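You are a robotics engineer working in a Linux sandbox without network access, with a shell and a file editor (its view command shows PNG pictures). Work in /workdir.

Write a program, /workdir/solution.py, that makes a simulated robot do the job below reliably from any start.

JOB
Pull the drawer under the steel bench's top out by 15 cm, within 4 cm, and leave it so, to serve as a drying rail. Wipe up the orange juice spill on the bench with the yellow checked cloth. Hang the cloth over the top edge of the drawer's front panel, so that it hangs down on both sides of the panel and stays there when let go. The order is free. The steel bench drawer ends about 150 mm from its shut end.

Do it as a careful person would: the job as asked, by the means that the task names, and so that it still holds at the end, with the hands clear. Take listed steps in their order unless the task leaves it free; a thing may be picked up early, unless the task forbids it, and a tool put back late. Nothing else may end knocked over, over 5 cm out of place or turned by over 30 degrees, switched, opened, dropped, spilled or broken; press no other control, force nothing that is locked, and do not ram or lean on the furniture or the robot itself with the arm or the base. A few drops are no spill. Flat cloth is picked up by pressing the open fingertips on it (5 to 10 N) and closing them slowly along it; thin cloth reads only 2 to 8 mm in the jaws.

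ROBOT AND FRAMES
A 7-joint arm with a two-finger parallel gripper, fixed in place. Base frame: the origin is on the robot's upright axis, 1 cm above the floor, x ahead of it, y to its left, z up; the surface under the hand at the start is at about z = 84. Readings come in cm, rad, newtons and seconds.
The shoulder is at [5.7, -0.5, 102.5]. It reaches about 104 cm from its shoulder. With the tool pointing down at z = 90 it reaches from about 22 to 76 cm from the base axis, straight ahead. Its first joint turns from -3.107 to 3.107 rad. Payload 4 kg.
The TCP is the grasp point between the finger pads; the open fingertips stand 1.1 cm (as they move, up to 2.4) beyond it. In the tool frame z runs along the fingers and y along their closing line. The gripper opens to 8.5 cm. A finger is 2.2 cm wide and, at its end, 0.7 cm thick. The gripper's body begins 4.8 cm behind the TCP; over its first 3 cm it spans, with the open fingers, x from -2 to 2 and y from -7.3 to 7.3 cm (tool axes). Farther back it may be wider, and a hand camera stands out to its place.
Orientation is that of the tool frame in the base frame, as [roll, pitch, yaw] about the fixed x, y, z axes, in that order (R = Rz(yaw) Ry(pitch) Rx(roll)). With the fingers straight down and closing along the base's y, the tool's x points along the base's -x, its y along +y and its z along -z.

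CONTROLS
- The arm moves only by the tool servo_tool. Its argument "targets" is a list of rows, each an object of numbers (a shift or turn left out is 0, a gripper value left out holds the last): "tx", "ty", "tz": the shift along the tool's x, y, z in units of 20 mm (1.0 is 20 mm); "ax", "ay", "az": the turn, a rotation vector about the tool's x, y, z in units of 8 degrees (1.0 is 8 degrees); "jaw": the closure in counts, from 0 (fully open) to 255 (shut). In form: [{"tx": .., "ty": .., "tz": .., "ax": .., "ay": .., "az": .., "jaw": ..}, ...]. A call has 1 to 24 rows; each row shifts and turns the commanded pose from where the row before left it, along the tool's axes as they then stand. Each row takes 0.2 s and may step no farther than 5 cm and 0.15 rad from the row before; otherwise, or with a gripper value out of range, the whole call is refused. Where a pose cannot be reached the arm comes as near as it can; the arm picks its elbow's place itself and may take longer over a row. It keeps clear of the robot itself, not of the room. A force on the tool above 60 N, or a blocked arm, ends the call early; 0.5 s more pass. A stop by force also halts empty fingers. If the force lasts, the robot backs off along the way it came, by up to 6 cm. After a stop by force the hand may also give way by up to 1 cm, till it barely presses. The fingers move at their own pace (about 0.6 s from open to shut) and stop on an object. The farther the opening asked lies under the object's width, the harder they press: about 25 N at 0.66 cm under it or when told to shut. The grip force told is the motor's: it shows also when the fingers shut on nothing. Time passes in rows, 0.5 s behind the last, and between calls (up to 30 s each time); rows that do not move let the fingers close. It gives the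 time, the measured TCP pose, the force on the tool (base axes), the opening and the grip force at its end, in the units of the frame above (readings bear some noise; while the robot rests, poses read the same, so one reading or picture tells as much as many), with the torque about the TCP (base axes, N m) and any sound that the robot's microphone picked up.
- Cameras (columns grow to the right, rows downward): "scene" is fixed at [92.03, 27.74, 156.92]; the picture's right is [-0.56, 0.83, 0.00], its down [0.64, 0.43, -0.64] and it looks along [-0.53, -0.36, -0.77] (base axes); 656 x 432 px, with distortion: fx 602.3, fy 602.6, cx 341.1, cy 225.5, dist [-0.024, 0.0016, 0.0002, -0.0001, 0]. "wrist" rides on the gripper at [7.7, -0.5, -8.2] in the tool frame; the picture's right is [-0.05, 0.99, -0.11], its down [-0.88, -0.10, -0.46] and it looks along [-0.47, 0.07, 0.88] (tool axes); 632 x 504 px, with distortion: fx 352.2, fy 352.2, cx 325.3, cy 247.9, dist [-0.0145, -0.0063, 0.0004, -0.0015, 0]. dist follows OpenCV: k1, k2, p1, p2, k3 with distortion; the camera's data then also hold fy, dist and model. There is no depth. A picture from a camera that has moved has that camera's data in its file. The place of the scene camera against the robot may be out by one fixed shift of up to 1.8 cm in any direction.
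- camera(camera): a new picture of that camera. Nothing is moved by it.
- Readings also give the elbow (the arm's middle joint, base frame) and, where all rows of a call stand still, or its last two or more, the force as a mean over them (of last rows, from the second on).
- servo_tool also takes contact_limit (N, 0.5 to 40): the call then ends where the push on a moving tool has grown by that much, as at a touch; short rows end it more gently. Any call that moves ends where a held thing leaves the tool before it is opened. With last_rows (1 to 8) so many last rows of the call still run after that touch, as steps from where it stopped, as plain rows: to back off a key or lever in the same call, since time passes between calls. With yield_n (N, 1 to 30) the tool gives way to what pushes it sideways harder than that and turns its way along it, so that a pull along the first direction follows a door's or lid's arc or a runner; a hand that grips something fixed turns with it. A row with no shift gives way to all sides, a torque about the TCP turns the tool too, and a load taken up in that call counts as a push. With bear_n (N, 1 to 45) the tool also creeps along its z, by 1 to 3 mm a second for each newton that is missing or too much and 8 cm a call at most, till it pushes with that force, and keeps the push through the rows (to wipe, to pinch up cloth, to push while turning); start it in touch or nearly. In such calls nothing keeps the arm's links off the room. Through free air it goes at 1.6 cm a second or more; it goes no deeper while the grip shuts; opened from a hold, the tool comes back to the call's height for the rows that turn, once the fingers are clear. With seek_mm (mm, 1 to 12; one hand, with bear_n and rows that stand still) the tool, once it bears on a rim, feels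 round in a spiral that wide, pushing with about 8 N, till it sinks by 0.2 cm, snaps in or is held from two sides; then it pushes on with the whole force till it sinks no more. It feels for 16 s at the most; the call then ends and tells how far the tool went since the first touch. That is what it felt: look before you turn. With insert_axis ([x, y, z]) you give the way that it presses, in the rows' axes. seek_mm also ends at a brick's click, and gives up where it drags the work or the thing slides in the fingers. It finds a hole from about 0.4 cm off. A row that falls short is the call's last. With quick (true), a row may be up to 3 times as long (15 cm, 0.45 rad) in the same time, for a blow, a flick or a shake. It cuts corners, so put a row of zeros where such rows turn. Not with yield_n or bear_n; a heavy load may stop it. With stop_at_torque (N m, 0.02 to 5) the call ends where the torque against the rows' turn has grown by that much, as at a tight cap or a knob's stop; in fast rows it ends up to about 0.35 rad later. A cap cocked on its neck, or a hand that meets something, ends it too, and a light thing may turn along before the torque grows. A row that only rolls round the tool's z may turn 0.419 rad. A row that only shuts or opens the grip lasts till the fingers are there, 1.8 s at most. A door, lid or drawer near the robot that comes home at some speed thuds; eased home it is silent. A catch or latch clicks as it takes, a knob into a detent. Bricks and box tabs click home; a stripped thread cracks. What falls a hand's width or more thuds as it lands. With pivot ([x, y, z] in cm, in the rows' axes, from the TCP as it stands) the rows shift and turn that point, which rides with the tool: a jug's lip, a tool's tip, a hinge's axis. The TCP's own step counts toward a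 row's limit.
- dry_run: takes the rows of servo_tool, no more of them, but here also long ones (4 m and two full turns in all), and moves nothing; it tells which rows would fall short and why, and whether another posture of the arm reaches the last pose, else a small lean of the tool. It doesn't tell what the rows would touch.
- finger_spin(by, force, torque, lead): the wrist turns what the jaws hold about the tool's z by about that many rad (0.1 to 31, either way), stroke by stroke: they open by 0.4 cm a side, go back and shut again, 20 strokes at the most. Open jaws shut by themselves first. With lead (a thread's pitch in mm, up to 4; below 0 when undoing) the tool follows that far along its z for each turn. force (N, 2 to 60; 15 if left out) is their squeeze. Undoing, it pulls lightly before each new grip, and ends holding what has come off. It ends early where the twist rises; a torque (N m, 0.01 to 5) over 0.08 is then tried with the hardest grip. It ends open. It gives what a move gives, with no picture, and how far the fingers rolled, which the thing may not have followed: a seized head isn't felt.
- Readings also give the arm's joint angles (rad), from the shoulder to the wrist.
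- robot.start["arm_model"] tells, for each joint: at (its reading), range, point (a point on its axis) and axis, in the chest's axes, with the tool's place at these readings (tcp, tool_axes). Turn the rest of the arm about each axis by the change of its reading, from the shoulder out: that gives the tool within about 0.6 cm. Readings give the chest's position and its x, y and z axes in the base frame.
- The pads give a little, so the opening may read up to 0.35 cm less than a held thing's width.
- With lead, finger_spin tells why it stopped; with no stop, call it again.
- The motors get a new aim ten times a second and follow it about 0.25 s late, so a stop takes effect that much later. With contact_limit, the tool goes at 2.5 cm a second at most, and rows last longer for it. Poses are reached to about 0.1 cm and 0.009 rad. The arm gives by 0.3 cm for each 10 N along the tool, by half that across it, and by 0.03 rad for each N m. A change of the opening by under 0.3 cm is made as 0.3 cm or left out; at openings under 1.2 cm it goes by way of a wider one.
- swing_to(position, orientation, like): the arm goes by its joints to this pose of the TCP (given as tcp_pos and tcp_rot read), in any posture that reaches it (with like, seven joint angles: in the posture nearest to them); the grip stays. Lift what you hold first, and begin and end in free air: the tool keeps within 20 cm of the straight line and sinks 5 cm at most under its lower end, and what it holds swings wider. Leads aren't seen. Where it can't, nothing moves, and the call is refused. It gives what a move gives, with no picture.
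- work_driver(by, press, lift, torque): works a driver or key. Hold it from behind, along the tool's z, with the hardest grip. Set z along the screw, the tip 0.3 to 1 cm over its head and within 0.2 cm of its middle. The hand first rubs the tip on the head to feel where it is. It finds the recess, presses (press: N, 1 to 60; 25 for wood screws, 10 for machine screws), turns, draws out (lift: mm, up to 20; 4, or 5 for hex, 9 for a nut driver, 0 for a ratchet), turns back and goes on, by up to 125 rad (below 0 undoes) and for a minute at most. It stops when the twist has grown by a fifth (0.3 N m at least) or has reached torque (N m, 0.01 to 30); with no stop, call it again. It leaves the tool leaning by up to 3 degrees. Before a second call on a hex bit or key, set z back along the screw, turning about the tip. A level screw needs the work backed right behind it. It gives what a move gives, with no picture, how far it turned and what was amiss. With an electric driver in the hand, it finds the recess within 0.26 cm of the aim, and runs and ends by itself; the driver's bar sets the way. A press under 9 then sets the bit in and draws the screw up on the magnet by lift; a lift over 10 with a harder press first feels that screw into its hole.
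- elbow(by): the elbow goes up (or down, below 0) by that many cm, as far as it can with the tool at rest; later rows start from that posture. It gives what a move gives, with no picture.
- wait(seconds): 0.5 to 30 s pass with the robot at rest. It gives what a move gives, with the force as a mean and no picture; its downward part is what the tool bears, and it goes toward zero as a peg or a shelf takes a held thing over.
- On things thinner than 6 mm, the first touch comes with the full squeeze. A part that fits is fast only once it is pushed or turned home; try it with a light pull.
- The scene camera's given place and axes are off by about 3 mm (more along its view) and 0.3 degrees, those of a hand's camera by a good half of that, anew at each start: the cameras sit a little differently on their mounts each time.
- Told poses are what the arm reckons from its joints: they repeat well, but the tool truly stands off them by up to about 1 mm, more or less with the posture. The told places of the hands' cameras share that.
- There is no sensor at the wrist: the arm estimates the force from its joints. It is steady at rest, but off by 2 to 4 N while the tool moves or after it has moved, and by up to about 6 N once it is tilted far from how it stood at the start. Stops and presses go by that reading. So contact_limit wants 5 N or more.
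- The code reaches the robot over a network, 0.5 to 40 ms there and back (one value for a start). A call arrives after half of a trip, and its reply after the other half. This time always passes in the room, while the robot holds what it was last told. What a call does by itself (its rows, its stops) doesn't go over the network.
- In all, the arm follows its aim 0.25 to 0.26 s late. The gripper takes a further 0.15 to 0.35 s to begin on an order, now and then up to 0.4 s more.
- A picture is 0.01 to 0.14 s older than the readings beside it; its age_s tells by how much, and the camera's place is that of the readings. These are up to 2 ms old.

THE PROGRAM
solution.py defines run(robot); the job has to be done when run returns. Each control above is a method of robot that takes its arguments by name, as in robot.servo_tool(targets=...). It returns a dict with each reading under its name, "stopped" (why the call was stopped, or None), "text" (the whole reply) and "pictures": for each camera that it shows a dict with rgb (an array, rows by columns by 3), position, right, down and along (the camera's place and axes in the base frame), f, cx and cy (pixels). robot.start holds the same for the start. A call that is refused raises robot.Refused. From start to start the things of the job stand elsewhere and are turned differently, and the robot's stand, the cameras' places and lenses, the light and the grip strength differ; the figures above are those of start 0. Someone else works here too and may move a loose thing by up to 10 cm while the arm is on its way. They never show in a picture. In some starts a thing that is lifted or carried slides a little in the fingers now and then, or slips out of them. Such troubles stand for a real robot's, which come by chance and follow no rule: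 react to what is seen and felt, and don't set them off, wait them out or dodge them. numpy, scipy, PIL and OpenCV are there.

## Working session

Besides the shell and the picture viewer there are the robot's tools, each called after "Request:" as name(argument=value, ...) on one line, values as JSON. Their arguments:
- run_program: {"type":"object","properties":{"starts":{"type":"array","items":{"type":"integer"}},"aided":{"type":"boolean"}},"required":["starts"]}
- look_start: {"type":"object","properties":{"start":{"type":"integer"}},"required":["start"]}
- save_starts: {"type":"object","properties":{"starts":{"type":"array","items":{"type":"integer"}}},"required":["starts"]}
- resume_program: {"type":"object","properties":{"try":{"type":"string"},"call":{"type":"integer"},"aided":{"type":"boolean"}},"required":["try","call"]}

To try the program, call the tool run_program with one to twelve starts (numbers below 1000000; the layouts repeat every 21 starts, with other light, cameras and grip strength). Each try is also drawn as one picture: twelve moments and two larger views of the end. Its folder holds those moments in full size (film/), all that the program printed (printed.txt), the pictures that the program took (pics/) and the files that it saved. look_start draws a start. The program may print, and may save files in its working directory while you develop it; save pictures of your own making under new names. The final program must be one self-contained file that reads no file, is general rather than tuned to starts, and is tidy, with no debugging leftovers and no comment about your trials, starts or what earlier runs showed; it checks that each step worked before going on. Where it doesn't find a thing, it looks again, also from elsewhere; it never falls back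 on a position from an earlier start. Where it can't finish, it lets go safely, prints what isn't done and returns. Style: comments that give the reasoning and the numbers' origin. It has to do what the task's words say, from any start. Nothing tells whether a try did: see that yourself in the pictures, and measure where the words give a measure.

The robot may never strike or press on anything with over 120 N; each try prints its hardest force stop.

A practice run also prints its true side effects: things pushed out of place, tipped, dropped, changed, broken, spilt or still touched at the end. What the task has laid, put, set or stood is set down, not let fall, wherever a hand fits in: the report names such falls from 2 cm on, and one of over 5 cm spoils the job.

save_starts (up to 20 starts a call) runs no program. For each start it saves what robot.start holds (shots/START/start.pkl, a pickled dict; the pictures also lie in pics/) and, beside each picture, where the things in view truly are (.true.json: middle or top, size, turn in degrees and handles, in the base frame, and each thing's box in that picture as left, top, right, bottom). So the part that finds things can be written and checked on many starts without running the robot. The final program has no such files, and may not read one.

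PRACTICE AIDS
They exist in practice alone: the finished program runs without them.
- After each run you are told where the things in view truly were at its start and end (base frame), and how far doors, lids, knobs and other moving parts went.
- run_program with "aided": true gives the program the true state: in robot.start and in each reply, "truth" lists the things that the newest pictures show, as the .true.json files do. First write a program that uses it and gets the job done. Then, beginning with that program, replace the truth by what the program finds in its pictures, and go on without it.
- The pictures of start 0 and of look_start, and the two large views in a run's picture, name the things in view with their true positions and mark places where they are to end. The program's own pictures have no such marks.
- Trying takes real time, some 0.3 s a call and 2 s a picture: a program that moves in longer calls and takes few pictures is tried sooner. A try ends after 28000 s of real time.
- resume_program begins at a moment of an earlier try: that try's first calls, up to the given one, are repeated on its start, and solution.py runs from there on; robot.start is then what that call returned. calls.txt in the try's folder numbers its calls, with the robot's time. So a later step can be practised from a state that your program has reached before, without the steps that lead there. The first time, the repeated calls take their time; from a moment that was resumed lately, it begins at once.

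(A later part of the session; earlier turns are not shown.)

Request:
run_program(starts=[33,30,38,22,25,40], aided=true)

```text
start 33: the program ran to its end; ended at 54 s after 27 calls; force stops 0; side effects: none; picture: runs/011_start33/film.png
truly, at the start (base frame, cm): steel bench drawer middle [70.3, 6.0, 70.0], slid to 0.0 (shut 0.0, open 60.5); cleaning cloth middle [42.8, 21.4, 84.5], its own corners [[19.3, 19.8, 84.0], [43.8, -1.3, 84.0], [65.3, 22.7, 84.5], [40.9, 43.7, 84.7]], 100% lying open
truly, at the end (base frame, cm): steel bench drawer middle [61.3, -4.6, 70.0], slid to 13.87 (shut 0.0, open 60.5); cleaning cloth middle [42.8, 21.4, 84.5], its own corners [[19.3, 19.8, 84.0], [43.8, -1.3, 84.0], [65.3, 22.7, 84.5], [40.9, 43.7, 84.7]], 100% lying open; bread crumb middle [52.9, 38.3, 84.5], turned 152.0 degrees; bread crumb middle [46.6, 42.4, 84.5], turned 41.0 degrees; bread crumb middle [59.1, 37.4, 84.4], turned 117.0 degrees; bread crumb middle [55.9, 42.8, 84.5], turned 16.0 degrees; water bottle middle [63.7, 45.9, 94.8], turned -82.0 degrees; bread crumb middle [52.8, 46.8, 84.5], turned 88.0 degrees
truly, parts that move: steel bench drawer slides from 0 (shut) to 605 (open) mm: 0 at the start, 0 to 138.7 on the way, 138.7 at the end; cleaning pail handle turns from 93 (shut) to -93 (open) degrees: 93 at the start, 93 to 93 on the way, 93 at the end
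top [0.19° u-30.86 v0.13 z0.35]
first 0.4 0.45 0.8 0.87
second 0.4 0.52 0.0 0.87
[0.19° u-0.06 v0.23 z0.15] 0.3999999999996664
pull force [ 7.17 22.27 -0.5 ] 2.35
out 14.299999999999997

start 30: the program crashed; ended at 0 s after 1 calls; force stops 0; side effects: none; picture: runs/011_start30/film.png
truly, at the start (base frame, cm): steel bench drawer middle [59.5, -49.9, 71.4], slid to 0.0 (shut 0.0, open 60.5); cleaning cloth middle [53.4, -19.0, 85.9], its own corners [[36.9, -2.1, 85.3], [36.7, -34.4, 85.4], [69.0, -35.2, 85.8], [69.1, -3.0, 86.0]], 100% lying open
truly, at the end (base frame, cm): steel bench drawer middle [59.5, -49.9, 71.4], slid to 0.0 (shut 0.0, open 60.5); cleaning cloth middle [53.4, -19.0, 85.9], its own corners [[36.9, -2.1, 85.3], [36.7, -34.4, 85.4], [69.0, -35.2, 85.8], [69.1, -3.0, 86.0]], 100% lying open
truly, parts that move: steel bench drawer slides from 0 (shut) to 605 (open) mm: 0 at the start, 0 to 0 on the way, 0 at the end
Traceback (most recent call last):
  File "solution.py", line 501, in run
    b,out,m=find_bench(arm); print(E(b),out)
            ~~~~~~~~~~^^^^^
  File "solution.py", line 419, in find_bench
    frame, overview = find_top(arm, middle, side)
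                      ~~~~~~~~^^^^^^^^^^^^^^^^^^^
  File "solution.py", line 500, in find_top
    r=ft(*a); print('top',E(r[0])); return r
  File "solution.py", line 395, in find_top
    views = [arm.look_from(toward.point(0, -12, 42), toward.point(0, -8, 0), toward.v),
             ~~~~~~~~~~~~~^^^^^^^^^^^^^^^^^^^^^^^^^^^^^^^^^^^^^^^^^^^^^^^^^^^^^^^^^^^^
  File "solution.py", line 245, in look_from
    self.swing(eye - rotation @ self.camera_offset, rotation)
    ~~~~~~~~~~^^^^^^^^^^^^^^^^^^^^^^^^^^^^^^^^^^^^^^^^^^^^^^^
  File "solution.py", line 229, in swing
    self.reading = self.robot.swing_to(
                   ~~~~~~~~~~~~~~~~~~~^
Refused: it found no way there; nothing moved

start 38: the program ran to its end; ended at 49 s after 27 calls; force stops 0; side effects: none; picture: runs/011_start38/film.png
truly, at the start (base frame, cm): steel bench drawer middle [66.9, 44.4, 70.8], slid to 0.0 (shut 0.0, open 60.5); cleaning cloth middle [36.1, 37.8, 85.3], its own corners [[19.4, 21.1, 84.8], [51.8, 21.4, 84.8], [52.1, 53.7, 85.3], [19.9, 53.4, 85.3]], 100% lying open; bread crumb middle [25.5, 55.4, 85.3], turned -132.0 degrees; bread crumb middle [24.0, 59.2, 85.3], turned 110.0 degrees; bread crumb middle [28.8, 59.1, 85.3], turned 158.0 degrees; bread crumb middle [37.8, 56.1, 85.2], turned 109.0 degrees; pump bottle of dish soap pump middle [43.6, 65.6, 100.8], slid to -0.0 (shut 0.0, open 1.3); bread crumb middle [27.8, 63.3, 85.3], turned -165.0 degrees; lid middle [33.2, 70.6, 106.0], turned 28.0 degrees
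truly, at the end (base frame, cm): steel bench drawer middle [67.2, 29.9, 70.8], slid to 14.55 (shut 0.0, open 60.5); cleaning cloth middle [36.1, 37.8, 85.3], its own corners [[19.4, 21.1, 84.8], [51.8, 21.4, 84.8], [52.1, 53.7, 85.3], [19.9, 53.4, 85.3]], 100% lying open; pump bottle of dish soap pump middle [43.6, 65.6, 100.8], slid to -0.0 (shut 0.0, open 1.3); bread crumb middle [37.8, 56.1, 85.2], turned 109.0 degrees; lid middle [33.2, 70.6, 106.0], turned 28.0 degrees; used paper cup middle [58.6, 52.4, 87.9], turned -23.0 degrees; bread crumb middle [25.5, 55.4, 85.3], turned -132.0 degrees; pump bottle of dish soap middle [44.3, 64.9, 91.8], turned -48.0 degrees; bread crumb middle [28.8, 59.1, 85.3], turned 158.0 degrees; water bottle middle [33.2, 70.6, 95.6], turned 28.0 degrees; bread crumb middle [27.8, 63.3, 85.3], turned -165.0 degrees
truly, parts that move: steel bench drawer slides from 0 (shut) to 605 (open) mm: 0 at the start, 0 to 145.5 on the way, 145.5 at the end; pump bottle of dish soap pump slides from 0 (shut) to 13 (open) mm: -0 at the start, -0 to -0 on the way, -0 at the end; cleaning pail handle turns from 93 (shut) to -93 (open) degrees: 93 at the start, 93 to 93 on the way, 93 at the end
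top [0.34° u-30.32 v0.14 z0.15]
first 0.3 0.44 0.6 0.86
second 0.3 0.5 0.0 0.88
[0.19° u0.28 v0.06 z0.15] 0.29999999999966365
pull force [9.43 9.27 1.9 ] 2.37
out 14.899999999999997

start 22: the program crashed; ended at 62 s after 22 calls; force stops 0; side effects: none; picture: runs/011_start22/film.png
truly, at the start (base frame, cm): steel bench drawer middle [56.1, -61.3, 71.4], slid to 0.0 (shut 0.0, open 60.5); cleaning cloth middle [49.5, -30.5, 85.8], its own corners [[32.8, -13.8, 85.3], [33.1, -46.2, 85.3], [65.4, -46.5, 85.8], [65.0, -14.3, 85.9]], 100% lying open; used paper cup middle [57.1, -55.8, 88.5], turned -108.0 degrees; bread crumb middle [67.4, -29.7, 85.9], turned 82.0 degrees; pump bottle of dish soap pump middle [73.2, -37.0, 101.4], slid to -0.0 (shut 0.0, open 1.3); bread crumb middle [67.6, -20.5, 85.9], turned 49.0 degrees; pump bottle of dish soap middle [73.4, -38.0, 92.4], turned -81.0 degrees; bread crumb middle [71.3, -24.7, 85.8], turned -11.0 degrees; bread crumb middle [73.1, -30.7, 85.7], turned 62.0 degrees; lid middle [78.0, -26.7, 106.5], turned -90.0 degrees
truly, at the end (base frame, cm): steel bench drawer middle [56.1, -61.3, 71.4], slid to 0.0 (shut 0.0, open 60.5); cleaning cloth middle [49.5, -30.5, 85.8], its own corners [[32.8, -13.8, 85.3], [33.1, -46.2, 85.3], [65.4, -46.5, 85.8], [65.0, -14.3, 85.9]], 100% lying open; bread crumb middle [67.6, -20.5, 85.9], turned 49.0 degrees; lid middle [78.0, -26.7, 106.5], turned -90.0 degrees; bread crumb middle [72.3, -19.2, 85.9], turned 119.0 degrees; bread crumb middle [71.3, -24.7, 85.8], turned -11.0 degrees; water bottle middle [78.0, -26.7, 96.2], turned -90.0 degrees; bread crumb middle [67.4, -29.7, 85.9], turned 82.0 degrees
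truly, parts that move: steel bench drawer slides from 0 (shut) to 605 (open) mm: 0 at the start, 0 to 0 on the way, 0 at the end; pump bottle of dish soap pump slides from 0 (shut) to 13 (open) mm: -0 at the start, -0 to -0 on the way, -0 at the end
top [89.75° u-37.01 v15.66 z1.05]
first 8.0 0.19 -3.5 0.1
top [89.79° u-37.01 v15.67 z1.05]
top [89.86° u-37.01 v15.68 z1.05]
first 2.0 0.26 -1.1 0.05
top [91.23° u-32.71 v15.54 z0.35]
Traceback (most recent call last):
  File "solution.py", line 501, in run
    b,out,m=find_bench(arm); print(E(b),out)
            ~~~~~~~~~~^^^^^
  File "solution.py", line 440, in find_bench
    raise Failed("the bench's drawer was not found")
<run_path>.Failed: the bench's drawer was not found

start 25: the program ran to its end; ended at 53 s after 27 calls; force stops 0; side effects: none; picture: runs/011_start25/film.png
truly, at the start (base frame, cm): steel bench drawer middle [89.7, -5.2, 71.5], slid to 0.0 (shut 0.0, open 60.5); cleaning cloth middle [62.7, 11.2, 86.0], its own corners [[39.2, 10.5, 85.4], [62.9, -11.5, 85.5], [85.2, 11.7, 86.0], [61.6, 33.5, 86.1]], 100% lying open; bread crumb middle [65.4, 31.6, 86.0], turned 59.0 degrees
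truly, at the end (base frame, cm): steel bench drawer middle [80.1, -15.6, 71.5], slid to 14.14 (shut 0.0, open 60.5); cleaning cloth middle [62.7, 11.2, 86.0], its own corners [[39.2, 10.5, 85.4], [62.9, -11.5, 85.5], [85.2, 11.7, 86.0], [61.6, 33.5, 86.1]], 100% lying open; bread crumb middle [79.2, 25.0, 85.9], turned 70.0 degrees; bread crumb middle [65.4, 31.6, 86.0], turned 59.0 degrees; bread crumb middle [73.8, 32.1, 86.0], turned -14.0 degrees; bread crumb middle [67.6, 35.9, 86.0], turned 81.0 degrees; used paper cup middle [95.7, -2.4, 88.6], turned -43.0 degrees; water bottle middle [88.7, 35.2, 96.3], turned -46.0 degrees
truly, parts that move: steel bench drawer slides from 0 (shut) to 605 (open) mm: 0 at the start, 0 to 141.4 on the way, 141.4 at the end; cleaning pail handle turns from 93 (shut) to -93 (open) degrees: 93 at the start, 93 to 93 on the way, 93 at the end; pump bottle of dish soap pump slides from 0 (shut) to 13 (open) mm: -0 at the start, -0 to -0 on the way, -0 at the end
top [0.30° u-33.75 v0.83 z-0.75]
first 0.2 0.42 4.1 0.88
second 0.4 0.5 0.1 0.89
[-0.05° u0.45 v0.25 z0.15] 0.3999999999996624
pull force [ 5.   14.08  0.1 ] 2.37
out 14.499999999999996

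start 40: the program ran to its end; ended at 54 s after 27 calls; force stops 0; side effects: none; picture: runs/011_start40/film.png
truly, at the start (base frame, cm): steel bench drawer middle [70.6, 49.2, 71.6], slid to 0.0 (shut 0.0, open 60.5); cleaning cloth middle [39.3, 45.2, 86.1], its own corners [[21.3, 30.0, 85.5], [53.6, 27.5, 85.6], [56.6, 59.7, 86.1], [24.5, 62.1, 86.3]], 100% lying open
truly, at the end (base frame, cm): steel bench drawer middle [69.6, 34.8, 71.6], slid to 14.46 (shut 0.0, open 60.5); cleaning cloth middle [39.3, 45.2, 86.1], its own corners [[21.3, 30.0, 85.5], [53.6, 27.5, 85.6], [56.6, 59.7, 86.1], [24.5, 62.1, 86.3]], 100% lying open; lid middle [45.8, 74.8, 106.8], turned -57.0 degrees; bread crumb middle [37.7, 64.3, 86.1], turned 34.0 degrees; water bottle middle [45.8, 74.8, 96.4], turned -57.0 degrees; used paper cup middle [67.2, 58.6, 88.7], turned -45.0 degrees; bread crumb middle [33.8, 68.5, 86.1], turned -175.0 degrees; bread crumb middle [37.9, 70.1, 86.0], turned 138.0 degrees; pump bottle of dish soap middle [55.1, 75.5, 92.6], turned -62.0 degrees; bread crumb middle [31.4, 72.0, 86.1], turned 118.0 degrees
truly, parts that move: steel bench drawer slides from 0 (shut) to 605 (open) mm: 0 at the start, 0 to 144.6 on the way, 144.6 at the end; cleaning pail handle turns from 93 (shut) to -93 (open) degrees: 93 at the start, 93 to 93 on the way, 93 at the end; pump bottle of dish soap pump slides from 0 (shut) to 13 (open) mm: -0 at the start, -0 to -0 on the way, -0 at the end
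top [0.33° u-27.41 v-0.08 z0.65]
first 0.3 0.47 -2.5 0.87
second 0.4 0.53 0.0 0.72
[-0.02° u0.09 v0.25 z0.15] 0.39999999999966374
pull force [10.34 11.44 -0.9 ] 2.37
out 14.899999999999997
```

```bash
cd /workdir && ls . src dev runs | head -120 && cat src/10_base.py src/15_const.py
```

```text
.:
dev
last.sh
m1.png
m2.png
mk.py
mont.py
pics
runs
shots
solution.py
src
start0

dev:
cam.py
cur.py
e1.py
e2.py
e3.py
e4.py
e5.py
e6.py
e7.py
e8.py
e9.py
hook.py
lib0.py
t1.py
t2.py
tools.py

runs:
002_start1
003_start7
004_start13
005_start13
006_start13
007_start13
008_start17
009_start17
010_start0
010_start10
010_start12
010_start16
010_start2
010_start5
010_start8
010_start9
011_start22
011_start25
011_start30
011_start33
011_start38
011_start40

src:
10_base.py
15_const.py
20_survey.py
30_drawer.py
import cv2
import numpy as np
from scipy import ndimage
from scipy.spatial.transform import Rotation

UP = np.array([0.0, 0.0, 1.0])


class Failed(Exception):
    """A step could not be done."""


def unit(vector):
    vector = np.asarray(vector, float)
    return vector / np.linalg.norm(vector)


def level(vector):
    return unit(np.asarray(vector) * [1, 1, 0])


def tool_axes(along, camera_side):
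    """The tool's rotation with the fingers along one direction and the camera toward another."""
    z = unit(along)
    x = unit(camera_side - z * (camera_side @ z))
    return np.column_stack([x, np.cross(z, x), z])


def disc(radius):
    return cv2.getStructuringElement(cv2.MORPH_ELLIPSE, (2 * radius + 1,) * 2)


class Frame:
    """An upright frame: u to the right, v ahead, z up."""

    def __init__(self, origin, ahead):
        self.origin = np.asarray(origin, float)
        self.v = level(ahead)
        self.u = np.cross(self.v, UP)
        self.axes = np.array([self.u, self.v, UP])

    def direction(self, u, v, z):
        return np.stack(np.broadcast_arrays(u, v, z), -1) @ self.axes

    def point(self, u, v, z):
        return self.origin + self.direction(u, v, z)

    def local(self, point):
        return (np.asarray(point) - self.origin) @ self.axes.T

    def shifted(self, u, v, z):
        return Frame(self.point(u, v, z), self.v)


class View:
    """A white-balanced picture with its camera model."""

    def __init__(self, picture):
        self.position = np.array(picture["position"], float)
        self.axes = np.array([picture["right"], picture["down"], picture["along"]], float)
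        self.focal = np.array([picture["f"], picture.get("fy", picture["f"])])
        self.centre = np.array([picture["cx"], picture["cy"]])
        self.dist = np.array(picture.get("dist", np.zeros(5)), float)
        raw = np.asarray(picture["rgb"], np.float32) / 255
        rgb = raw
        # Steel and floor fill most of any picture, so the pale, unclipped pixels tell the cast.
        for paleness in (0.25, 0.12):
            some = rgb[::4, ::4]
            high, low = some.max(2), some.min(2)
            grey = some[(high - low < paleness * high) & (low > 0.2) & (raw[::4, ::4].max(2) < 0.96)]
            if len(grey) > 100:
                rgb = rgb / np.median(grey / grey.mean(1, keepdims=True), 0)
        self.rgb = rgb.astype(np.float32)
        self.grey = raw.mean(2)
        self.hue, self.saturation, self.value = cv2.split(
            cv2.cvtColor(cv2.GaussianBlur(self.rgb, (0, 0), 0.7), cv2.COLOR_RGB2HSV))
        self.free = np.ones(self.grey.shape, np.uint8)

    def project(self, points):
        """Pixels of base-frame points; far outside the picture for those behind or beside the lens."""
        seen = (np.asarray(points, float) - self.position) @ self.axes.T
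        depth = np.maximum(seen[..., 2], 1e-3)
        x, y = seen[..., 0] / depth, seen[..., 1] / depth
        r2 = x * x + y * y
        k1, k2, p1, p2, k3 = self.dist
        # The lens polynomial holds only out to the picture's corners.
        inside = r2 < 3
        r2 = r2 * inside
        gain = 1 + r2 * (k1 + r2 * (k2 + r2 * k3))
        x, y = (x * gain + inside * (2 * p1 * x * y + p2 * (r2 + 2 * x * x)),
                y * gain + inside * (2 * p2 * x * y + p1 * (r2 + 2 * y * y)))
        return np.clip(np.stack([x, y], -1) * self.focal + self.centre, -9000, 9000).astype(np.float32)

    def sample(self, points, *layers):
        """Each layer's values at a 2-D grid of points; 0 outside the picture."""
        pixels = self.project(points)
        return [cv2.remap(np.asarray(layer, np.float32), pixels, None, cv2.INTER_LINEAR) for layer in layers]

    def hide_gripper(self, position, rotation, width):
        """Marks the fingers and the gripper's body (the data sheet's sizes and 0.4 cm) as not free."""
        half = width / 2
        parts = [[(x, y, z) for x, z in ((-4, -4.6), (2.1, -4.6), (2.1, -7.5)) for y in (-7.5, 7.5)]]
        for side in (-1, 1):
            pad = [(x, side * y, 2.8 - 0.15 * width) for x in (-1.5, 1.5) for y in (half - 0.4, half + 1.4)]
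            links = [(x, side * y, -4.4) for x in (-2.4, 2.4) for y in (half - 1.0, half + 4.0)]
            parts.append(pad + links)
        for part in parts:
            pixels = self.project(position + np.array(part) @ rotation.T).astype(np.int32)
            cv2.fillConvexPoly(self.free, cv2.convexHull(pixels), 0)

    def yellow(self, saturation=0.3):
        """The cloth's checks: their hue is 46 to 58 degrees, that of the juice under 42."""
        return (self.hue > 43) & (self.hue < 68) & (self.saturation > saturation) & (self.value > 0.25)


class Kinematics:
    """The arm's model, used to keep to one posture (elbow up) and to know the reach."""

    def __init__(self, reading):
        model = reading["arm_model"]
        chest = np.array(reading["chest position"])
        self.zero = np.array(model["at"])
        self.points = np.array(model["point"]) + chest
        self.axes = np.array([unit(axis) for axis in model["axis"]])
        self.tcp = np.array(model["tcp"]) + chest
        self.tool = Rotation.from_matrix(np.array(model["tool_axes"]).T).as_matrix()
        self.shoulder = np.r_[self.points[0, :2], self.points[1, 2]]
        self.hand_length = np.linalg.norm(self.tcp - self.points[5])
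        self.arm_length = np.linalg.norm(np.diff(self.points[1::2], axis=0), axis=1).sum()

    def forward(self, joints):
        turn, shift, points, axes = np.eye(3), np.zeros(3), [], []
        steps = Rotation.from_rotvec(self.axes * (joints - self.zero)[:, None]).as_matrix()
        for point, axis, step in zip(self.points, self.axes, steps):
            points.append(turn @ point + shift)
            axes.append(turn @ axis)
            shift = shift + turn @ (point - step @ point)
            turn = turn @ step
        return turn @ self.tcp + shift, turn @ self.tool, np.array(points), np.array(axes)

    def posture(self, position, rotation):
        """Joint angles for a pose with the third joint at 0, which keeps the elbow over the arm's line."""
        out = position - rotation[:, 2] * self.hand_length - self.shoulder
        joints = np.array([np.arctan2(out[1], out[0]), 0.6, 0.0, 1.4, 0.0, 1.0, 0.0])
        for _ in range(60):
            at, turned, points, axes = self.forward(joints)
            # 30 cm count as much as a radian.
            error = np.r_[(position - at) / 30, Rotation.from_matrix(rotation @ turned.T).as_rotvec()]
            jacobian = np.vstack([np.cross(axes, at - points).T / 30, axes.T])
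            jacobian[:, 2] = 0
            step = jacobian.T @ np.linalg.solve(jacobian @ jacobian.T + 1e-3 * np.eye(6), error)
            if np.abs(step).max() < 1e-3:
                break
            joints += step * min(1.0, 0.4 / np.abs(step).max())
            joints[3] = max(joints[3], 0.1)
        return np.clip((joints + np.pi) % (2 * np.pi) - np.pi, -3.0, 3.0)

    def leaning(self, position, camera_side, least=0.0, reach=0.955):
        """A downward tool, leant away from the shoulder till the wrist is within that share of the arm's length."""
        outward = level(position - self.shoulder)
        for lean in np.arange(least, 1.2, 0.02):
            along = outward * np.sin(lean) - UP * np.cos(lean)
            if np.linalg.norm(position - along * self.hand_length - self.shoulder) < reach * self.arm_length:
                break
        return tool_axes(along, camera_side)


class Arm:
    """Moves in base-frame poses and keeps the latest reading."""

    def __init__(self, robot):
        self.robot = robot
        self.reading = robot.start
        self.model = Kinematics(robot.start)
        camera = View(robot.start["pictures"]["wrist"])
        self.camera_offset = (camera.position - self.position) @ self.rotation
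        self.camera_axes = Rotation.from_matrix(camera.axes @ self.rotation).as_matrix()

    @property
    def position(self):
        return np.array(self.reading["tcp_pos"], float)

    @property
    def rotation(self):
        return Rotation.from_euler("xyz", self.reading["tcp_rot"]).as_matrix()

    @property
    def force(self):
        return np.array(self.reading.get("mean force", self.reading["ft_force"]), float)

    @property
    def width(self):
        return self.reading["width"]

    def rows(self, poses, step, turn=0.12):
        """Straight lines through the poses, cut into rows of at most step cm and turn rad."""
        at, turned, rows = self.position, self.rotation, []
        for position, rotation in poses:
            shift = position - at
            spin = np.zeros(3) if rotation is None else Rotation.from_matrix(turned.T @ rotation).as_rotvec()
            count = int(np.ceil(max(np.linalg.norm(shift) / step, np.linalg.norm(spin) / turn, 1)))
            for _ in range(count):
                # A row's units are 2 cm and 8 degrees.
                values = np.r_[shift @ turned / 2, np.degrees(spin) / 8] / count
                rows.append(dict(zip(("tx", "ty", "tz", "ax", "ay", "az"), values.tolist())))
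                turned = turned @ Rotation.from_rotvec(spin / count).as_matrix()
            at = position
        return rows

    def servo(self, rows, **options):
        """Runs the rows, 24 to a call; False if something stopped them."""
        for first in range(0, len(rows), 24):
            self.reading = self.robot.servo_tool(targets=rows[first:first + 24], **options)
            if self.reading["stopped"]:
                return False
        return True

    def follow(self, poses, step=3.0, **options):
        return self.servo(self.rows(poses, step), **options)

    def move(self, position, rotation=None, step=3.0, **options):
        return self.follow([(position, rotation)], step, **options)

    def set_jaws(self, opening):
        self.servo([{"jaw": round(255 * (1 - opening / 8.5))}])

    def swing(self, position, rotation):
        """Goes by the joints, so that the wrist can unwind from the ends of its range."""
        self.reading = self.robot.swing_to(
            position=position.tolist(), orientation=Rotation.from_matrix(rotation).as_euler("xyz").tolist(),
            like=self.model.posture(position, rotation).tolist())
        if np.linalg.norm(self.position - position) > 2:
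            raise Failed("the arm did not get where it was sent")

    def look(self):
        view = View(self.robot.camera(camera="wrist")["pictures"]["wrist"])
        view.hide_gripper(self.position, self.rotation, self.width)
        return view

    def look_from(self, eye, target, upward):
        """A picture from eye toward target, with upward at its top."""
        along = unit(target - eye)
        down = -unit(upward - along * (upward @ along))
        rotation = np.column_stack([np.cross(down, along), down, along]) @ self.camera_axes
        self.swing(eye - rotation @ self.camera_offset, rotation)
        return self.look()
BENCH_LINES = [(0.1, -0.1), (0.0, -4.9)]
DRAWER_LINES = [(-2.45, -5.4), (-2.45, -7.6), (0.6, -19.5)]
GRIP_Z = -6.45
PANEL_FRONT, PANEL_FOOT, PANEL_WIDTH = 0.6, -19.5, 47.0
TOP_ABOUT = 85.0
CLOTH_LOFT = 0.65
LIP_FRONT = -2.5
DRAWER_OUT = 15.0
```

```bash
cd /workdir && cat src/20_survey.py src/30_drawer.py dev/hook.py dev/e9.py dev/tools.py
```

```text
def spot_cloth(view, height):
    """The middle of the densest field of yellow checks and their number; signs and pails have none."""
    cell = 0.4
    x = np.arange(-110, 110, cell)
    grid = Frame([0, 0, height], [0, 1, 0]).point(x[None], x[:, None], 0)
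    tint, = view.sample(grid, view.saturation * view.yellow(0.1))
    # The checks repeat every 3.5 cm.
    peaks = cv2.GaussianBlur(tint, (0, 0), 0.5 / cell) - cv2.GaussianBlur(tint, (0, 0), 1.5 / cell)
    _, _, stats, middles = cv2.connectedComponentsWithStats((peaks > 0.04).astype(np.uint8), connectivity=4)
    area = stats[:, cv2.CC_STAT_AREA] * cell ** 2
    checks = middles[(area > 1.5) & (area < 9) & (stats[:, 2:4].max(1) * cell < 4.5)] * cell + x[0]
    if len(checks) == 0:
        return None, 0
    near = np.linalg.norm(checks[:, None] - checks, axis=2)
    checks = checks[(near < 5.5).sum(1) >= 4]
    if len(checks) == 0:
        return None, 0
    near = np.linalg.norm(checks[:, None] - checks, axis=2) < 24
    field = checks[near[near.sum(1).argmax()]]
    return np.r_[field.mean(0), height], len(field)


def cloth_height(views, middle):
    """The height at which the cloth's checks in two pictures fall on one another."""
    x = np.arange(-24, 24, 0.3)
    grid = Frame(middle, [0, 1, 0]).point(x[None], x[:, None], 0)
    tints = [view.saturation * view.yellow(0.1) for view in views]

    def match(rise):
        (a, free_a), (b, free_b) = (view.sample(grid + rise * UP, tint, view.free) for view, tint in zip(views, tints))
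        both = free_a * free_b > 0.99
        return np.corrcoef(a[both], b[both])[0, 1] if min(a[both].sum(), b[both].sum()) > 0 else 0.0

    rise = max(np.arange(-5, 5.1, 0.5), key=match)
    rise = max(rise + np.arange(-0.4, 0.41, 0.1), key=match)
    return middle[2] + rise, match(rise)


def headings(view, outward):
    """Directions away from the robot, square to the main families of long level lines in a picture."""
    lines = cv2.createLineSegmentDetector().detect((view.grey * 255).astype(np.uint8))[0]
    if lines is None:
        return []
    ends = lines.reshape(-1, 2, 2)
    columns, rows = np.clip(ends.mean(1), 0, np.array(view.free.shape[::-1]) - 1).astype(int).T
    weights = np.linalg.norm(ends[:, 0] - ends[:, 1], axis=1) ** 2 * view.free[rows, columns]
    rays = np.dstack([(ends - view.centre) / view.focal, np.ones((len(ends), 2))]) @ view.axes
    normals = np.cross(rays[:, 0], rays[:, 1]) * [1, 1, 0]
    normals *= (np.sign(normals @ outward) / np.linalg.norm(normals, axis=1))[:, None]
    found = []
    while len(found) < 4 and weights.any():
        votes = weights * (normals @ normals.T > np.cos(np.radians(1.5)))
        found.append(unit(votes[votes.sum(1).argmax()] @ normals))
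        weights = weights * (normals @ found[-1] < np.cos(np.radians(5)))
    return found


def line_strength(view, frame, span):
    """A function of (v, z) that tells, from 0 to 1, how clear an edge along u the picture shows there."""
    _, eye_v, eye_z = frame.local(view.position)
    distance = np.hypot(eye_v, eye_z - GRIP_Z)
    # Every line along u is one bearing as seen from the camera.
    bearing = np.arctan2(-eye_v, eye_z - GRIP_Z) + np.arange(-0.75, 0.75, 0.002)
    grid = frame.point(np.arange(*span, 0.3)[None], eye_v + distance * np.sin(bearing)[:, None],
                       eye_z - distance * np.cos(bearing)[:, None])
    grey, free = view.sample(grid, view.grey, view.free)
    step = np.abs(cv2.blur(cv2.Sobel(np.log(grey + 0.1), -1, 0, 1) / 4, (17, 1)))
    usable = cv2.blur(free, (19, 3)) > 0.99
    strength = (usable * step / (step + 0.06)).sum(1) / np.maximum(usable.sum(1), 0.5 * grid.shape[1])
    strength = ndimage.gaussian_filter1d(strength, 1.5)
    return lambda v, z: np.interp(np.arctan2(v - eye_v, eye_z - z), bearing, strength, 0, 0)


def fit_front(views, frame, span, slack, turn):
    """Fits the section of the bench's front to the pictures, within slack cm and turn degrees.
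    Gives the frame, how far the drawer stands out, and the edges' mean strength."""
    ahead = np.arange(-slack, slack + 0.01, 0.1)[:, None]
    rise = np.arange(-1.0, 1.01, 0.1)[None]
    drawer_at = np.arange(-slack - 22, slack + 0.01, 0.1)[:, None]

    def fit(degrees):
        angle = np.radians(degrees)
        turned = Frame(frame.origin, frame.direction(np.sin(angle), np.cos(angle), 0))
        whole = [line_strength(view, turned, (-45, 45)) for view in views]
        part = [line_strength(view, turned, span) for view in views]
        bench = sum(seen(v + ahead, z + rise) for seen in whole for v, z in BENCH_LINES)
        drawer = sum(seen(v + drawer_at, z + rise) for seen in part for v, z in DRAWER_LINES)
        # The drawer may stand out of the bench, but not into it.
        total = bench + np.maximum.accumulate(drawer)[-len(ahead):]
        row, column = np.unravel_index(total.argmax(), total.shape)
        out = ahead[row, 0] - drawer_at[drawer[:len(drawer) - len(ahead) + row + 1, column].argmax(), 0]
        strength = total.max() / len(views) / len(BENCH_LINES + DRAWER_LINES)
        return turned.shifted(0, ahead[row, 0], rise[0, column]), out, strength

    degrees = max(np.arange(-turn, turn + 0.1, 0.5), key=lambda d: fit(d)[2])
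    return max((fit(degrees + d) for d in (-0.3, -0.15, 0, 0.15, 0.3)), key=lambda found: found[2])


def panel_middle(views, frame, out):
    """Where along the edge the drawer's bright panel stands against the dark under the bench,
    and how clear its weaker end is."""
    cell = 0.2
    u = np.arange(-60, 60, cell)
    grid = frame.point(u[None], PANEL_FRONT - out, np.arange(PANEL_FOOT + 1, GRIP_Z - 2, cell)[:, None])
    rising = np.zeros(len(u))
    for view in views:
        grey, free = view.sample(grid, view.grey, view.free)
        step = ndimage.gaussian_filter1d(np.log(grey + 0.1), 1.5, axis=1, order=1) * (cv2.erode(free, disc(6)) > 0.99)
        rising += (step / (np.abs(step) + 0.03)).mean(0) / len(views)
    # The width may be off by a few percent.
    half, give = round(PANEL_WIDTH / 2 / cell), round(1.0 / cell)
    left, right = (ndimage.maximum_filter1d(sign * rising, 2 * give + 1) for sign in (1, -1))
    both = np.minimum(left[:-2 * half], right[2 * half:])
    first = int(np.clip(ndimage.gaussian_filter1d(both, 2).argmax(), 2 * give, len(both) - 2 * give - 1))
    near = np.arange(-2 * give, 2 * give + 1) + first
    return (u[near[rising[near].argmax()]] + u[near[rising[near + 2 * half].argmin()] + 2 * half]) / 2, both[first]


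def find_cloth(arm):
    """A first, rough place of the cloth: from the start's pictures, else by looking round."""
    views = [View(picture) for picture in arm.robot.start["pictures"].values()]
    for degrees in (None, 0, -50, 50, -100, 100):
        if degrees is not None:
            toward = Frame(np.r_[arm.model.shoulder[:2], TOP_ABOUT],
                           [np.cos(np.radians(degrees)), np.sin(np.radians(degrees)), 0])
            views = [arm.look_from(toward.point(0, 42, 45), toward.point(0, 47, 0), toward.v)]
        middle, checks = max((spot_cloth(view, TOP_ABOUT) for view in views), key=lambda found: found[1])
        # A quarter of its hundred checks is more than anything else shows.
        if checks >= 25:
            return middle
    raise Failed("the cloth was not found")


def find_top(arm, middle, side):
    """The bench top's height, from two pictures of the cloth, and roughly its front edge.
    The second picture is taken from well to one side (1 right, -1 left), where the front shows."""
    toward = Frame(middle, middle - arm.model.shoulder)
    for _ in range(3):
        views = [arm.look_from(toward.point(0, -12, 42), toward.point(0, -8, 0), toward.v),
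                 arm.look_from(toward.point(32 * side, -22, 36), toward.point(8 * side, -5, 0), side * toward.u)]
        height, match = cloth_height(views, middle)
        # The pictures disagree if the cloth was moved between them.
        if match > 0.8:
            break
    else:
        raise Failed("the bench top's height could not be measured")
    middle = np.r_[middle[:2], height - CLOTH_LOFT]
    fits = [fit_front(views, Frame(middle - 20 * ahead, ahead), sorted((5 * side, 45 * side)), 20, 0)
            for ahead in headings(views[1], toward.v)]
    return max(fits, key=lambda fit: fit[2])[0] if fits else None, views[1]


def front_views(arm, frame):
    """The bench's front from a slant above and from level, with the hand 25 cm off it."""
    yield arm.look_from(frame.point(-4, -34, 20), frame.point(-4, 0, GRIP_Z), frame.u)
    yield arm.look_from(frame.point(-4, -42, -2), frame.point(-3, 0, GRIP_Z), frame.u)


def find_bench(arm):
    """The bench's frame (origin on the top's front edge over the drawer's middle), and how far the drawer is out."""
    middle = find_cloth(arm)
    for side, aside in ((1, 30), (1, 45), (1, 15), (-1, -30)):
        frame, overview = find_top(arm, middle, side)
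        if frame is None:
            continue
        frame = frame.shifted(aside, 0, 0)
        try:
            slant = next(front_views(arm, frame))
            frame, out, strength = fit_front([overview, slant], frame, (-20, 20), 8, 2)
            along, clearness = panel_middle([slant], frame, out)
            print("first", round(out, 1), round(strength, 2), round(along, 1), round(clearness, 2))  #DEV
            # The hand goes below the top only when the front is known.
            if strength < 0.28:
                continue
            frame = frame.shifted(along, 0, 0)
            views = list(front_views(arm, frame))
        except arm.robot.Refused:
            continue
        frame, out, strength = fit_front([overview] + views, frame, (-16, 16), 2, 1)
        along, clearness = panel_middle(views, frame, out)
        print("second", round(out, 1), round(strength, 2), round(along, 1), round(clearness, 2))  #DEV
        if strength > 0.35 and clearness > 0.35:
            return frame.shifted(along, 0, 0), out, middle
    raise Failed("the bench's drawer was not found")


def drawer_travel(views, bench):
    """How far the drawer stands out, by where its long edges show."""
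    out = np.arange(-1, 30, 0.1)
    lines = [line_strength(view, bench, (-17, 17)) for view in views]
    return out[sum(seen(v - out, z) for seen in lines for v, z in DRAWER_LINES).argmax()]


def open_drawer(arm, bench, out):
    """Takes the pull's folded lip between level fingers, one over and one under, and draws it out."""
    rotation = tool_axes(bench.v, bench.u)

    def before_lip(distance):
        return bench.point(-4, LIP_FRONT - out - distance, GRIP_Z)

    for _ in range(4):
        # 1.5 cm of room on either side of the lip.
        arm.set_jaws(5.4)
        arm.swing(before_lip(14), rotation)
        arm.move(before_lip(4), rotation)
        # The fingertips end 1.7 cm over the pull, 0.8 cm short of the bench's apron.
        if not arm.move(before_lip(0.7), rotation, step=0.5, contact_limit=8):
            arm.move(arm.position - 1.2 * bench.v)
        arm.set_jaws(0)
        if 1.5 < arm.width < 3.5:
            # The pads and the arm give about 0.5 cm before the drawer follows.
            way = DRAWER_OUT - out
            way += 0.5 * np.sign(way)
            # Eased in and out, so that the cutlery inside stays put.
            start = arm.position
            shares = (1 - np.cos(np.linspace(0, np.pi, 25)[1:])) / 2
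            arm.follow([(start - bench.v * way * share, None) for share in shares])
            print("pull force", bench.axes @ arm.force, arm.width)  #DEV
        arm.set_jaws(5.4)
        arm.move(arm.position - 6 * bench.v)
        arm.set_jaws(8.5)
        views = [arm.look_from(bench.point(-4, -44, 6), bench.point(-4, -12, GRIP_Z), bench.u),
                 arm.look_from(bench.point(-4, -32, 28), bench.point(-4, -8, GRIP_Z), bench.u)]
        out = drawer_travel(views, bench)
        if abs(out - DRAWER_OUT) < 1.5:
            return out
    raise Failed(f"the drawer stands {out:.0f} cm out")

import pickle
_log=[]
_look=Arm.look
def _l(self):
    v=_look(self); _log.append({k:x for k,x in self.reading.items() if k!='pictures'}); pickle.dump(_log,open('log.pkl','wb')); return v
Arm.look=_l
np.set_printoptions(precision=2,suppress=True,linewidth=200)

def run(robot):
    arm=Arm(robot)
    dr=robot.start['truth'][0]; h=np.array(dr['handles'][0]); T=Frame(h,np.array(dr['centre'])-h).shifted(0,2.5,6.6)
    E=lambda f:'[%.2f° u%.2f v%.2f z%.2f]'%(np.degrees(np.arctan2(f.v@T.u,f.v@T.v)),*T.local(f.origin))
    global find_top
    ft=find_top
    def find_top(*a):
        r=ft(*a); print('top',E(r[0])); return r
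    b,out,m=find_bench(arm); print(E(b),out)
    print('out',open_drawer(arm,b,out))
    arm.look_from(b.point(-6,-8,33),b.point(-4,8,0),b.u)
    arm.look_from(b.point(-22,10,40),b.point(-32,13,0),b.u)
import sys,json,glob; sys.path[:0]=['/workdir/dev','/workdir']
from cam import *
from lib0 import Bench,np
from mont import mont
def bench(i): return Bench(json.load(open(f'/workdir/shots/{i}/pics/000_scene.true.json')))
def ortho(c,b,z=6.6,ur=(-60,30),vr=(-20,50),res=.1,grid=True):
    U,V=np.meshgrid(np.arange(*ur,res),np.arange(vr[1],vr[0],-res))
    P=b.o+U[...,None]*b.u+V[...,None]*b.v+[0,0,z]
    px=c.proj(P).astype(np.float32)
    im=cv2.remap(np.ascontiguousarray(c.rgb[:,:,::-1]),px[...,0],px[...,1],cv2.INTER_LINEAR)
    if grid:
        for u in range(ur[0]//5*5,ur[1],5):
            for v in range(vr[0]//5*5,vr[1]+1,5):
                cv2.circle(im,(int((u-ur[0])/res),int((vr[1]-v)/res)),1 if (u%10 or v%10) else 2,(255,0,0) if u and v else (0,0,255),-1)
    return im
def runviews(r,View):
    from scipy.spatial.transform import Rotation
    log=pickle.load(open(r+'/log.pkl','rb')); out=[]
    for f,l in zip(sorted(glob.glob(r+'/pics/*wrist.png'))[1:],log):
        v=View(loadd(f[:-4])); v.hide_gripper(np.array(l['tcp_pos']),Rotation.from_euler('xyz',l['tcp_rot']).as_matrix(),l['width']); v.reading=l; v.file=f; out.append(v)
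    return out
```

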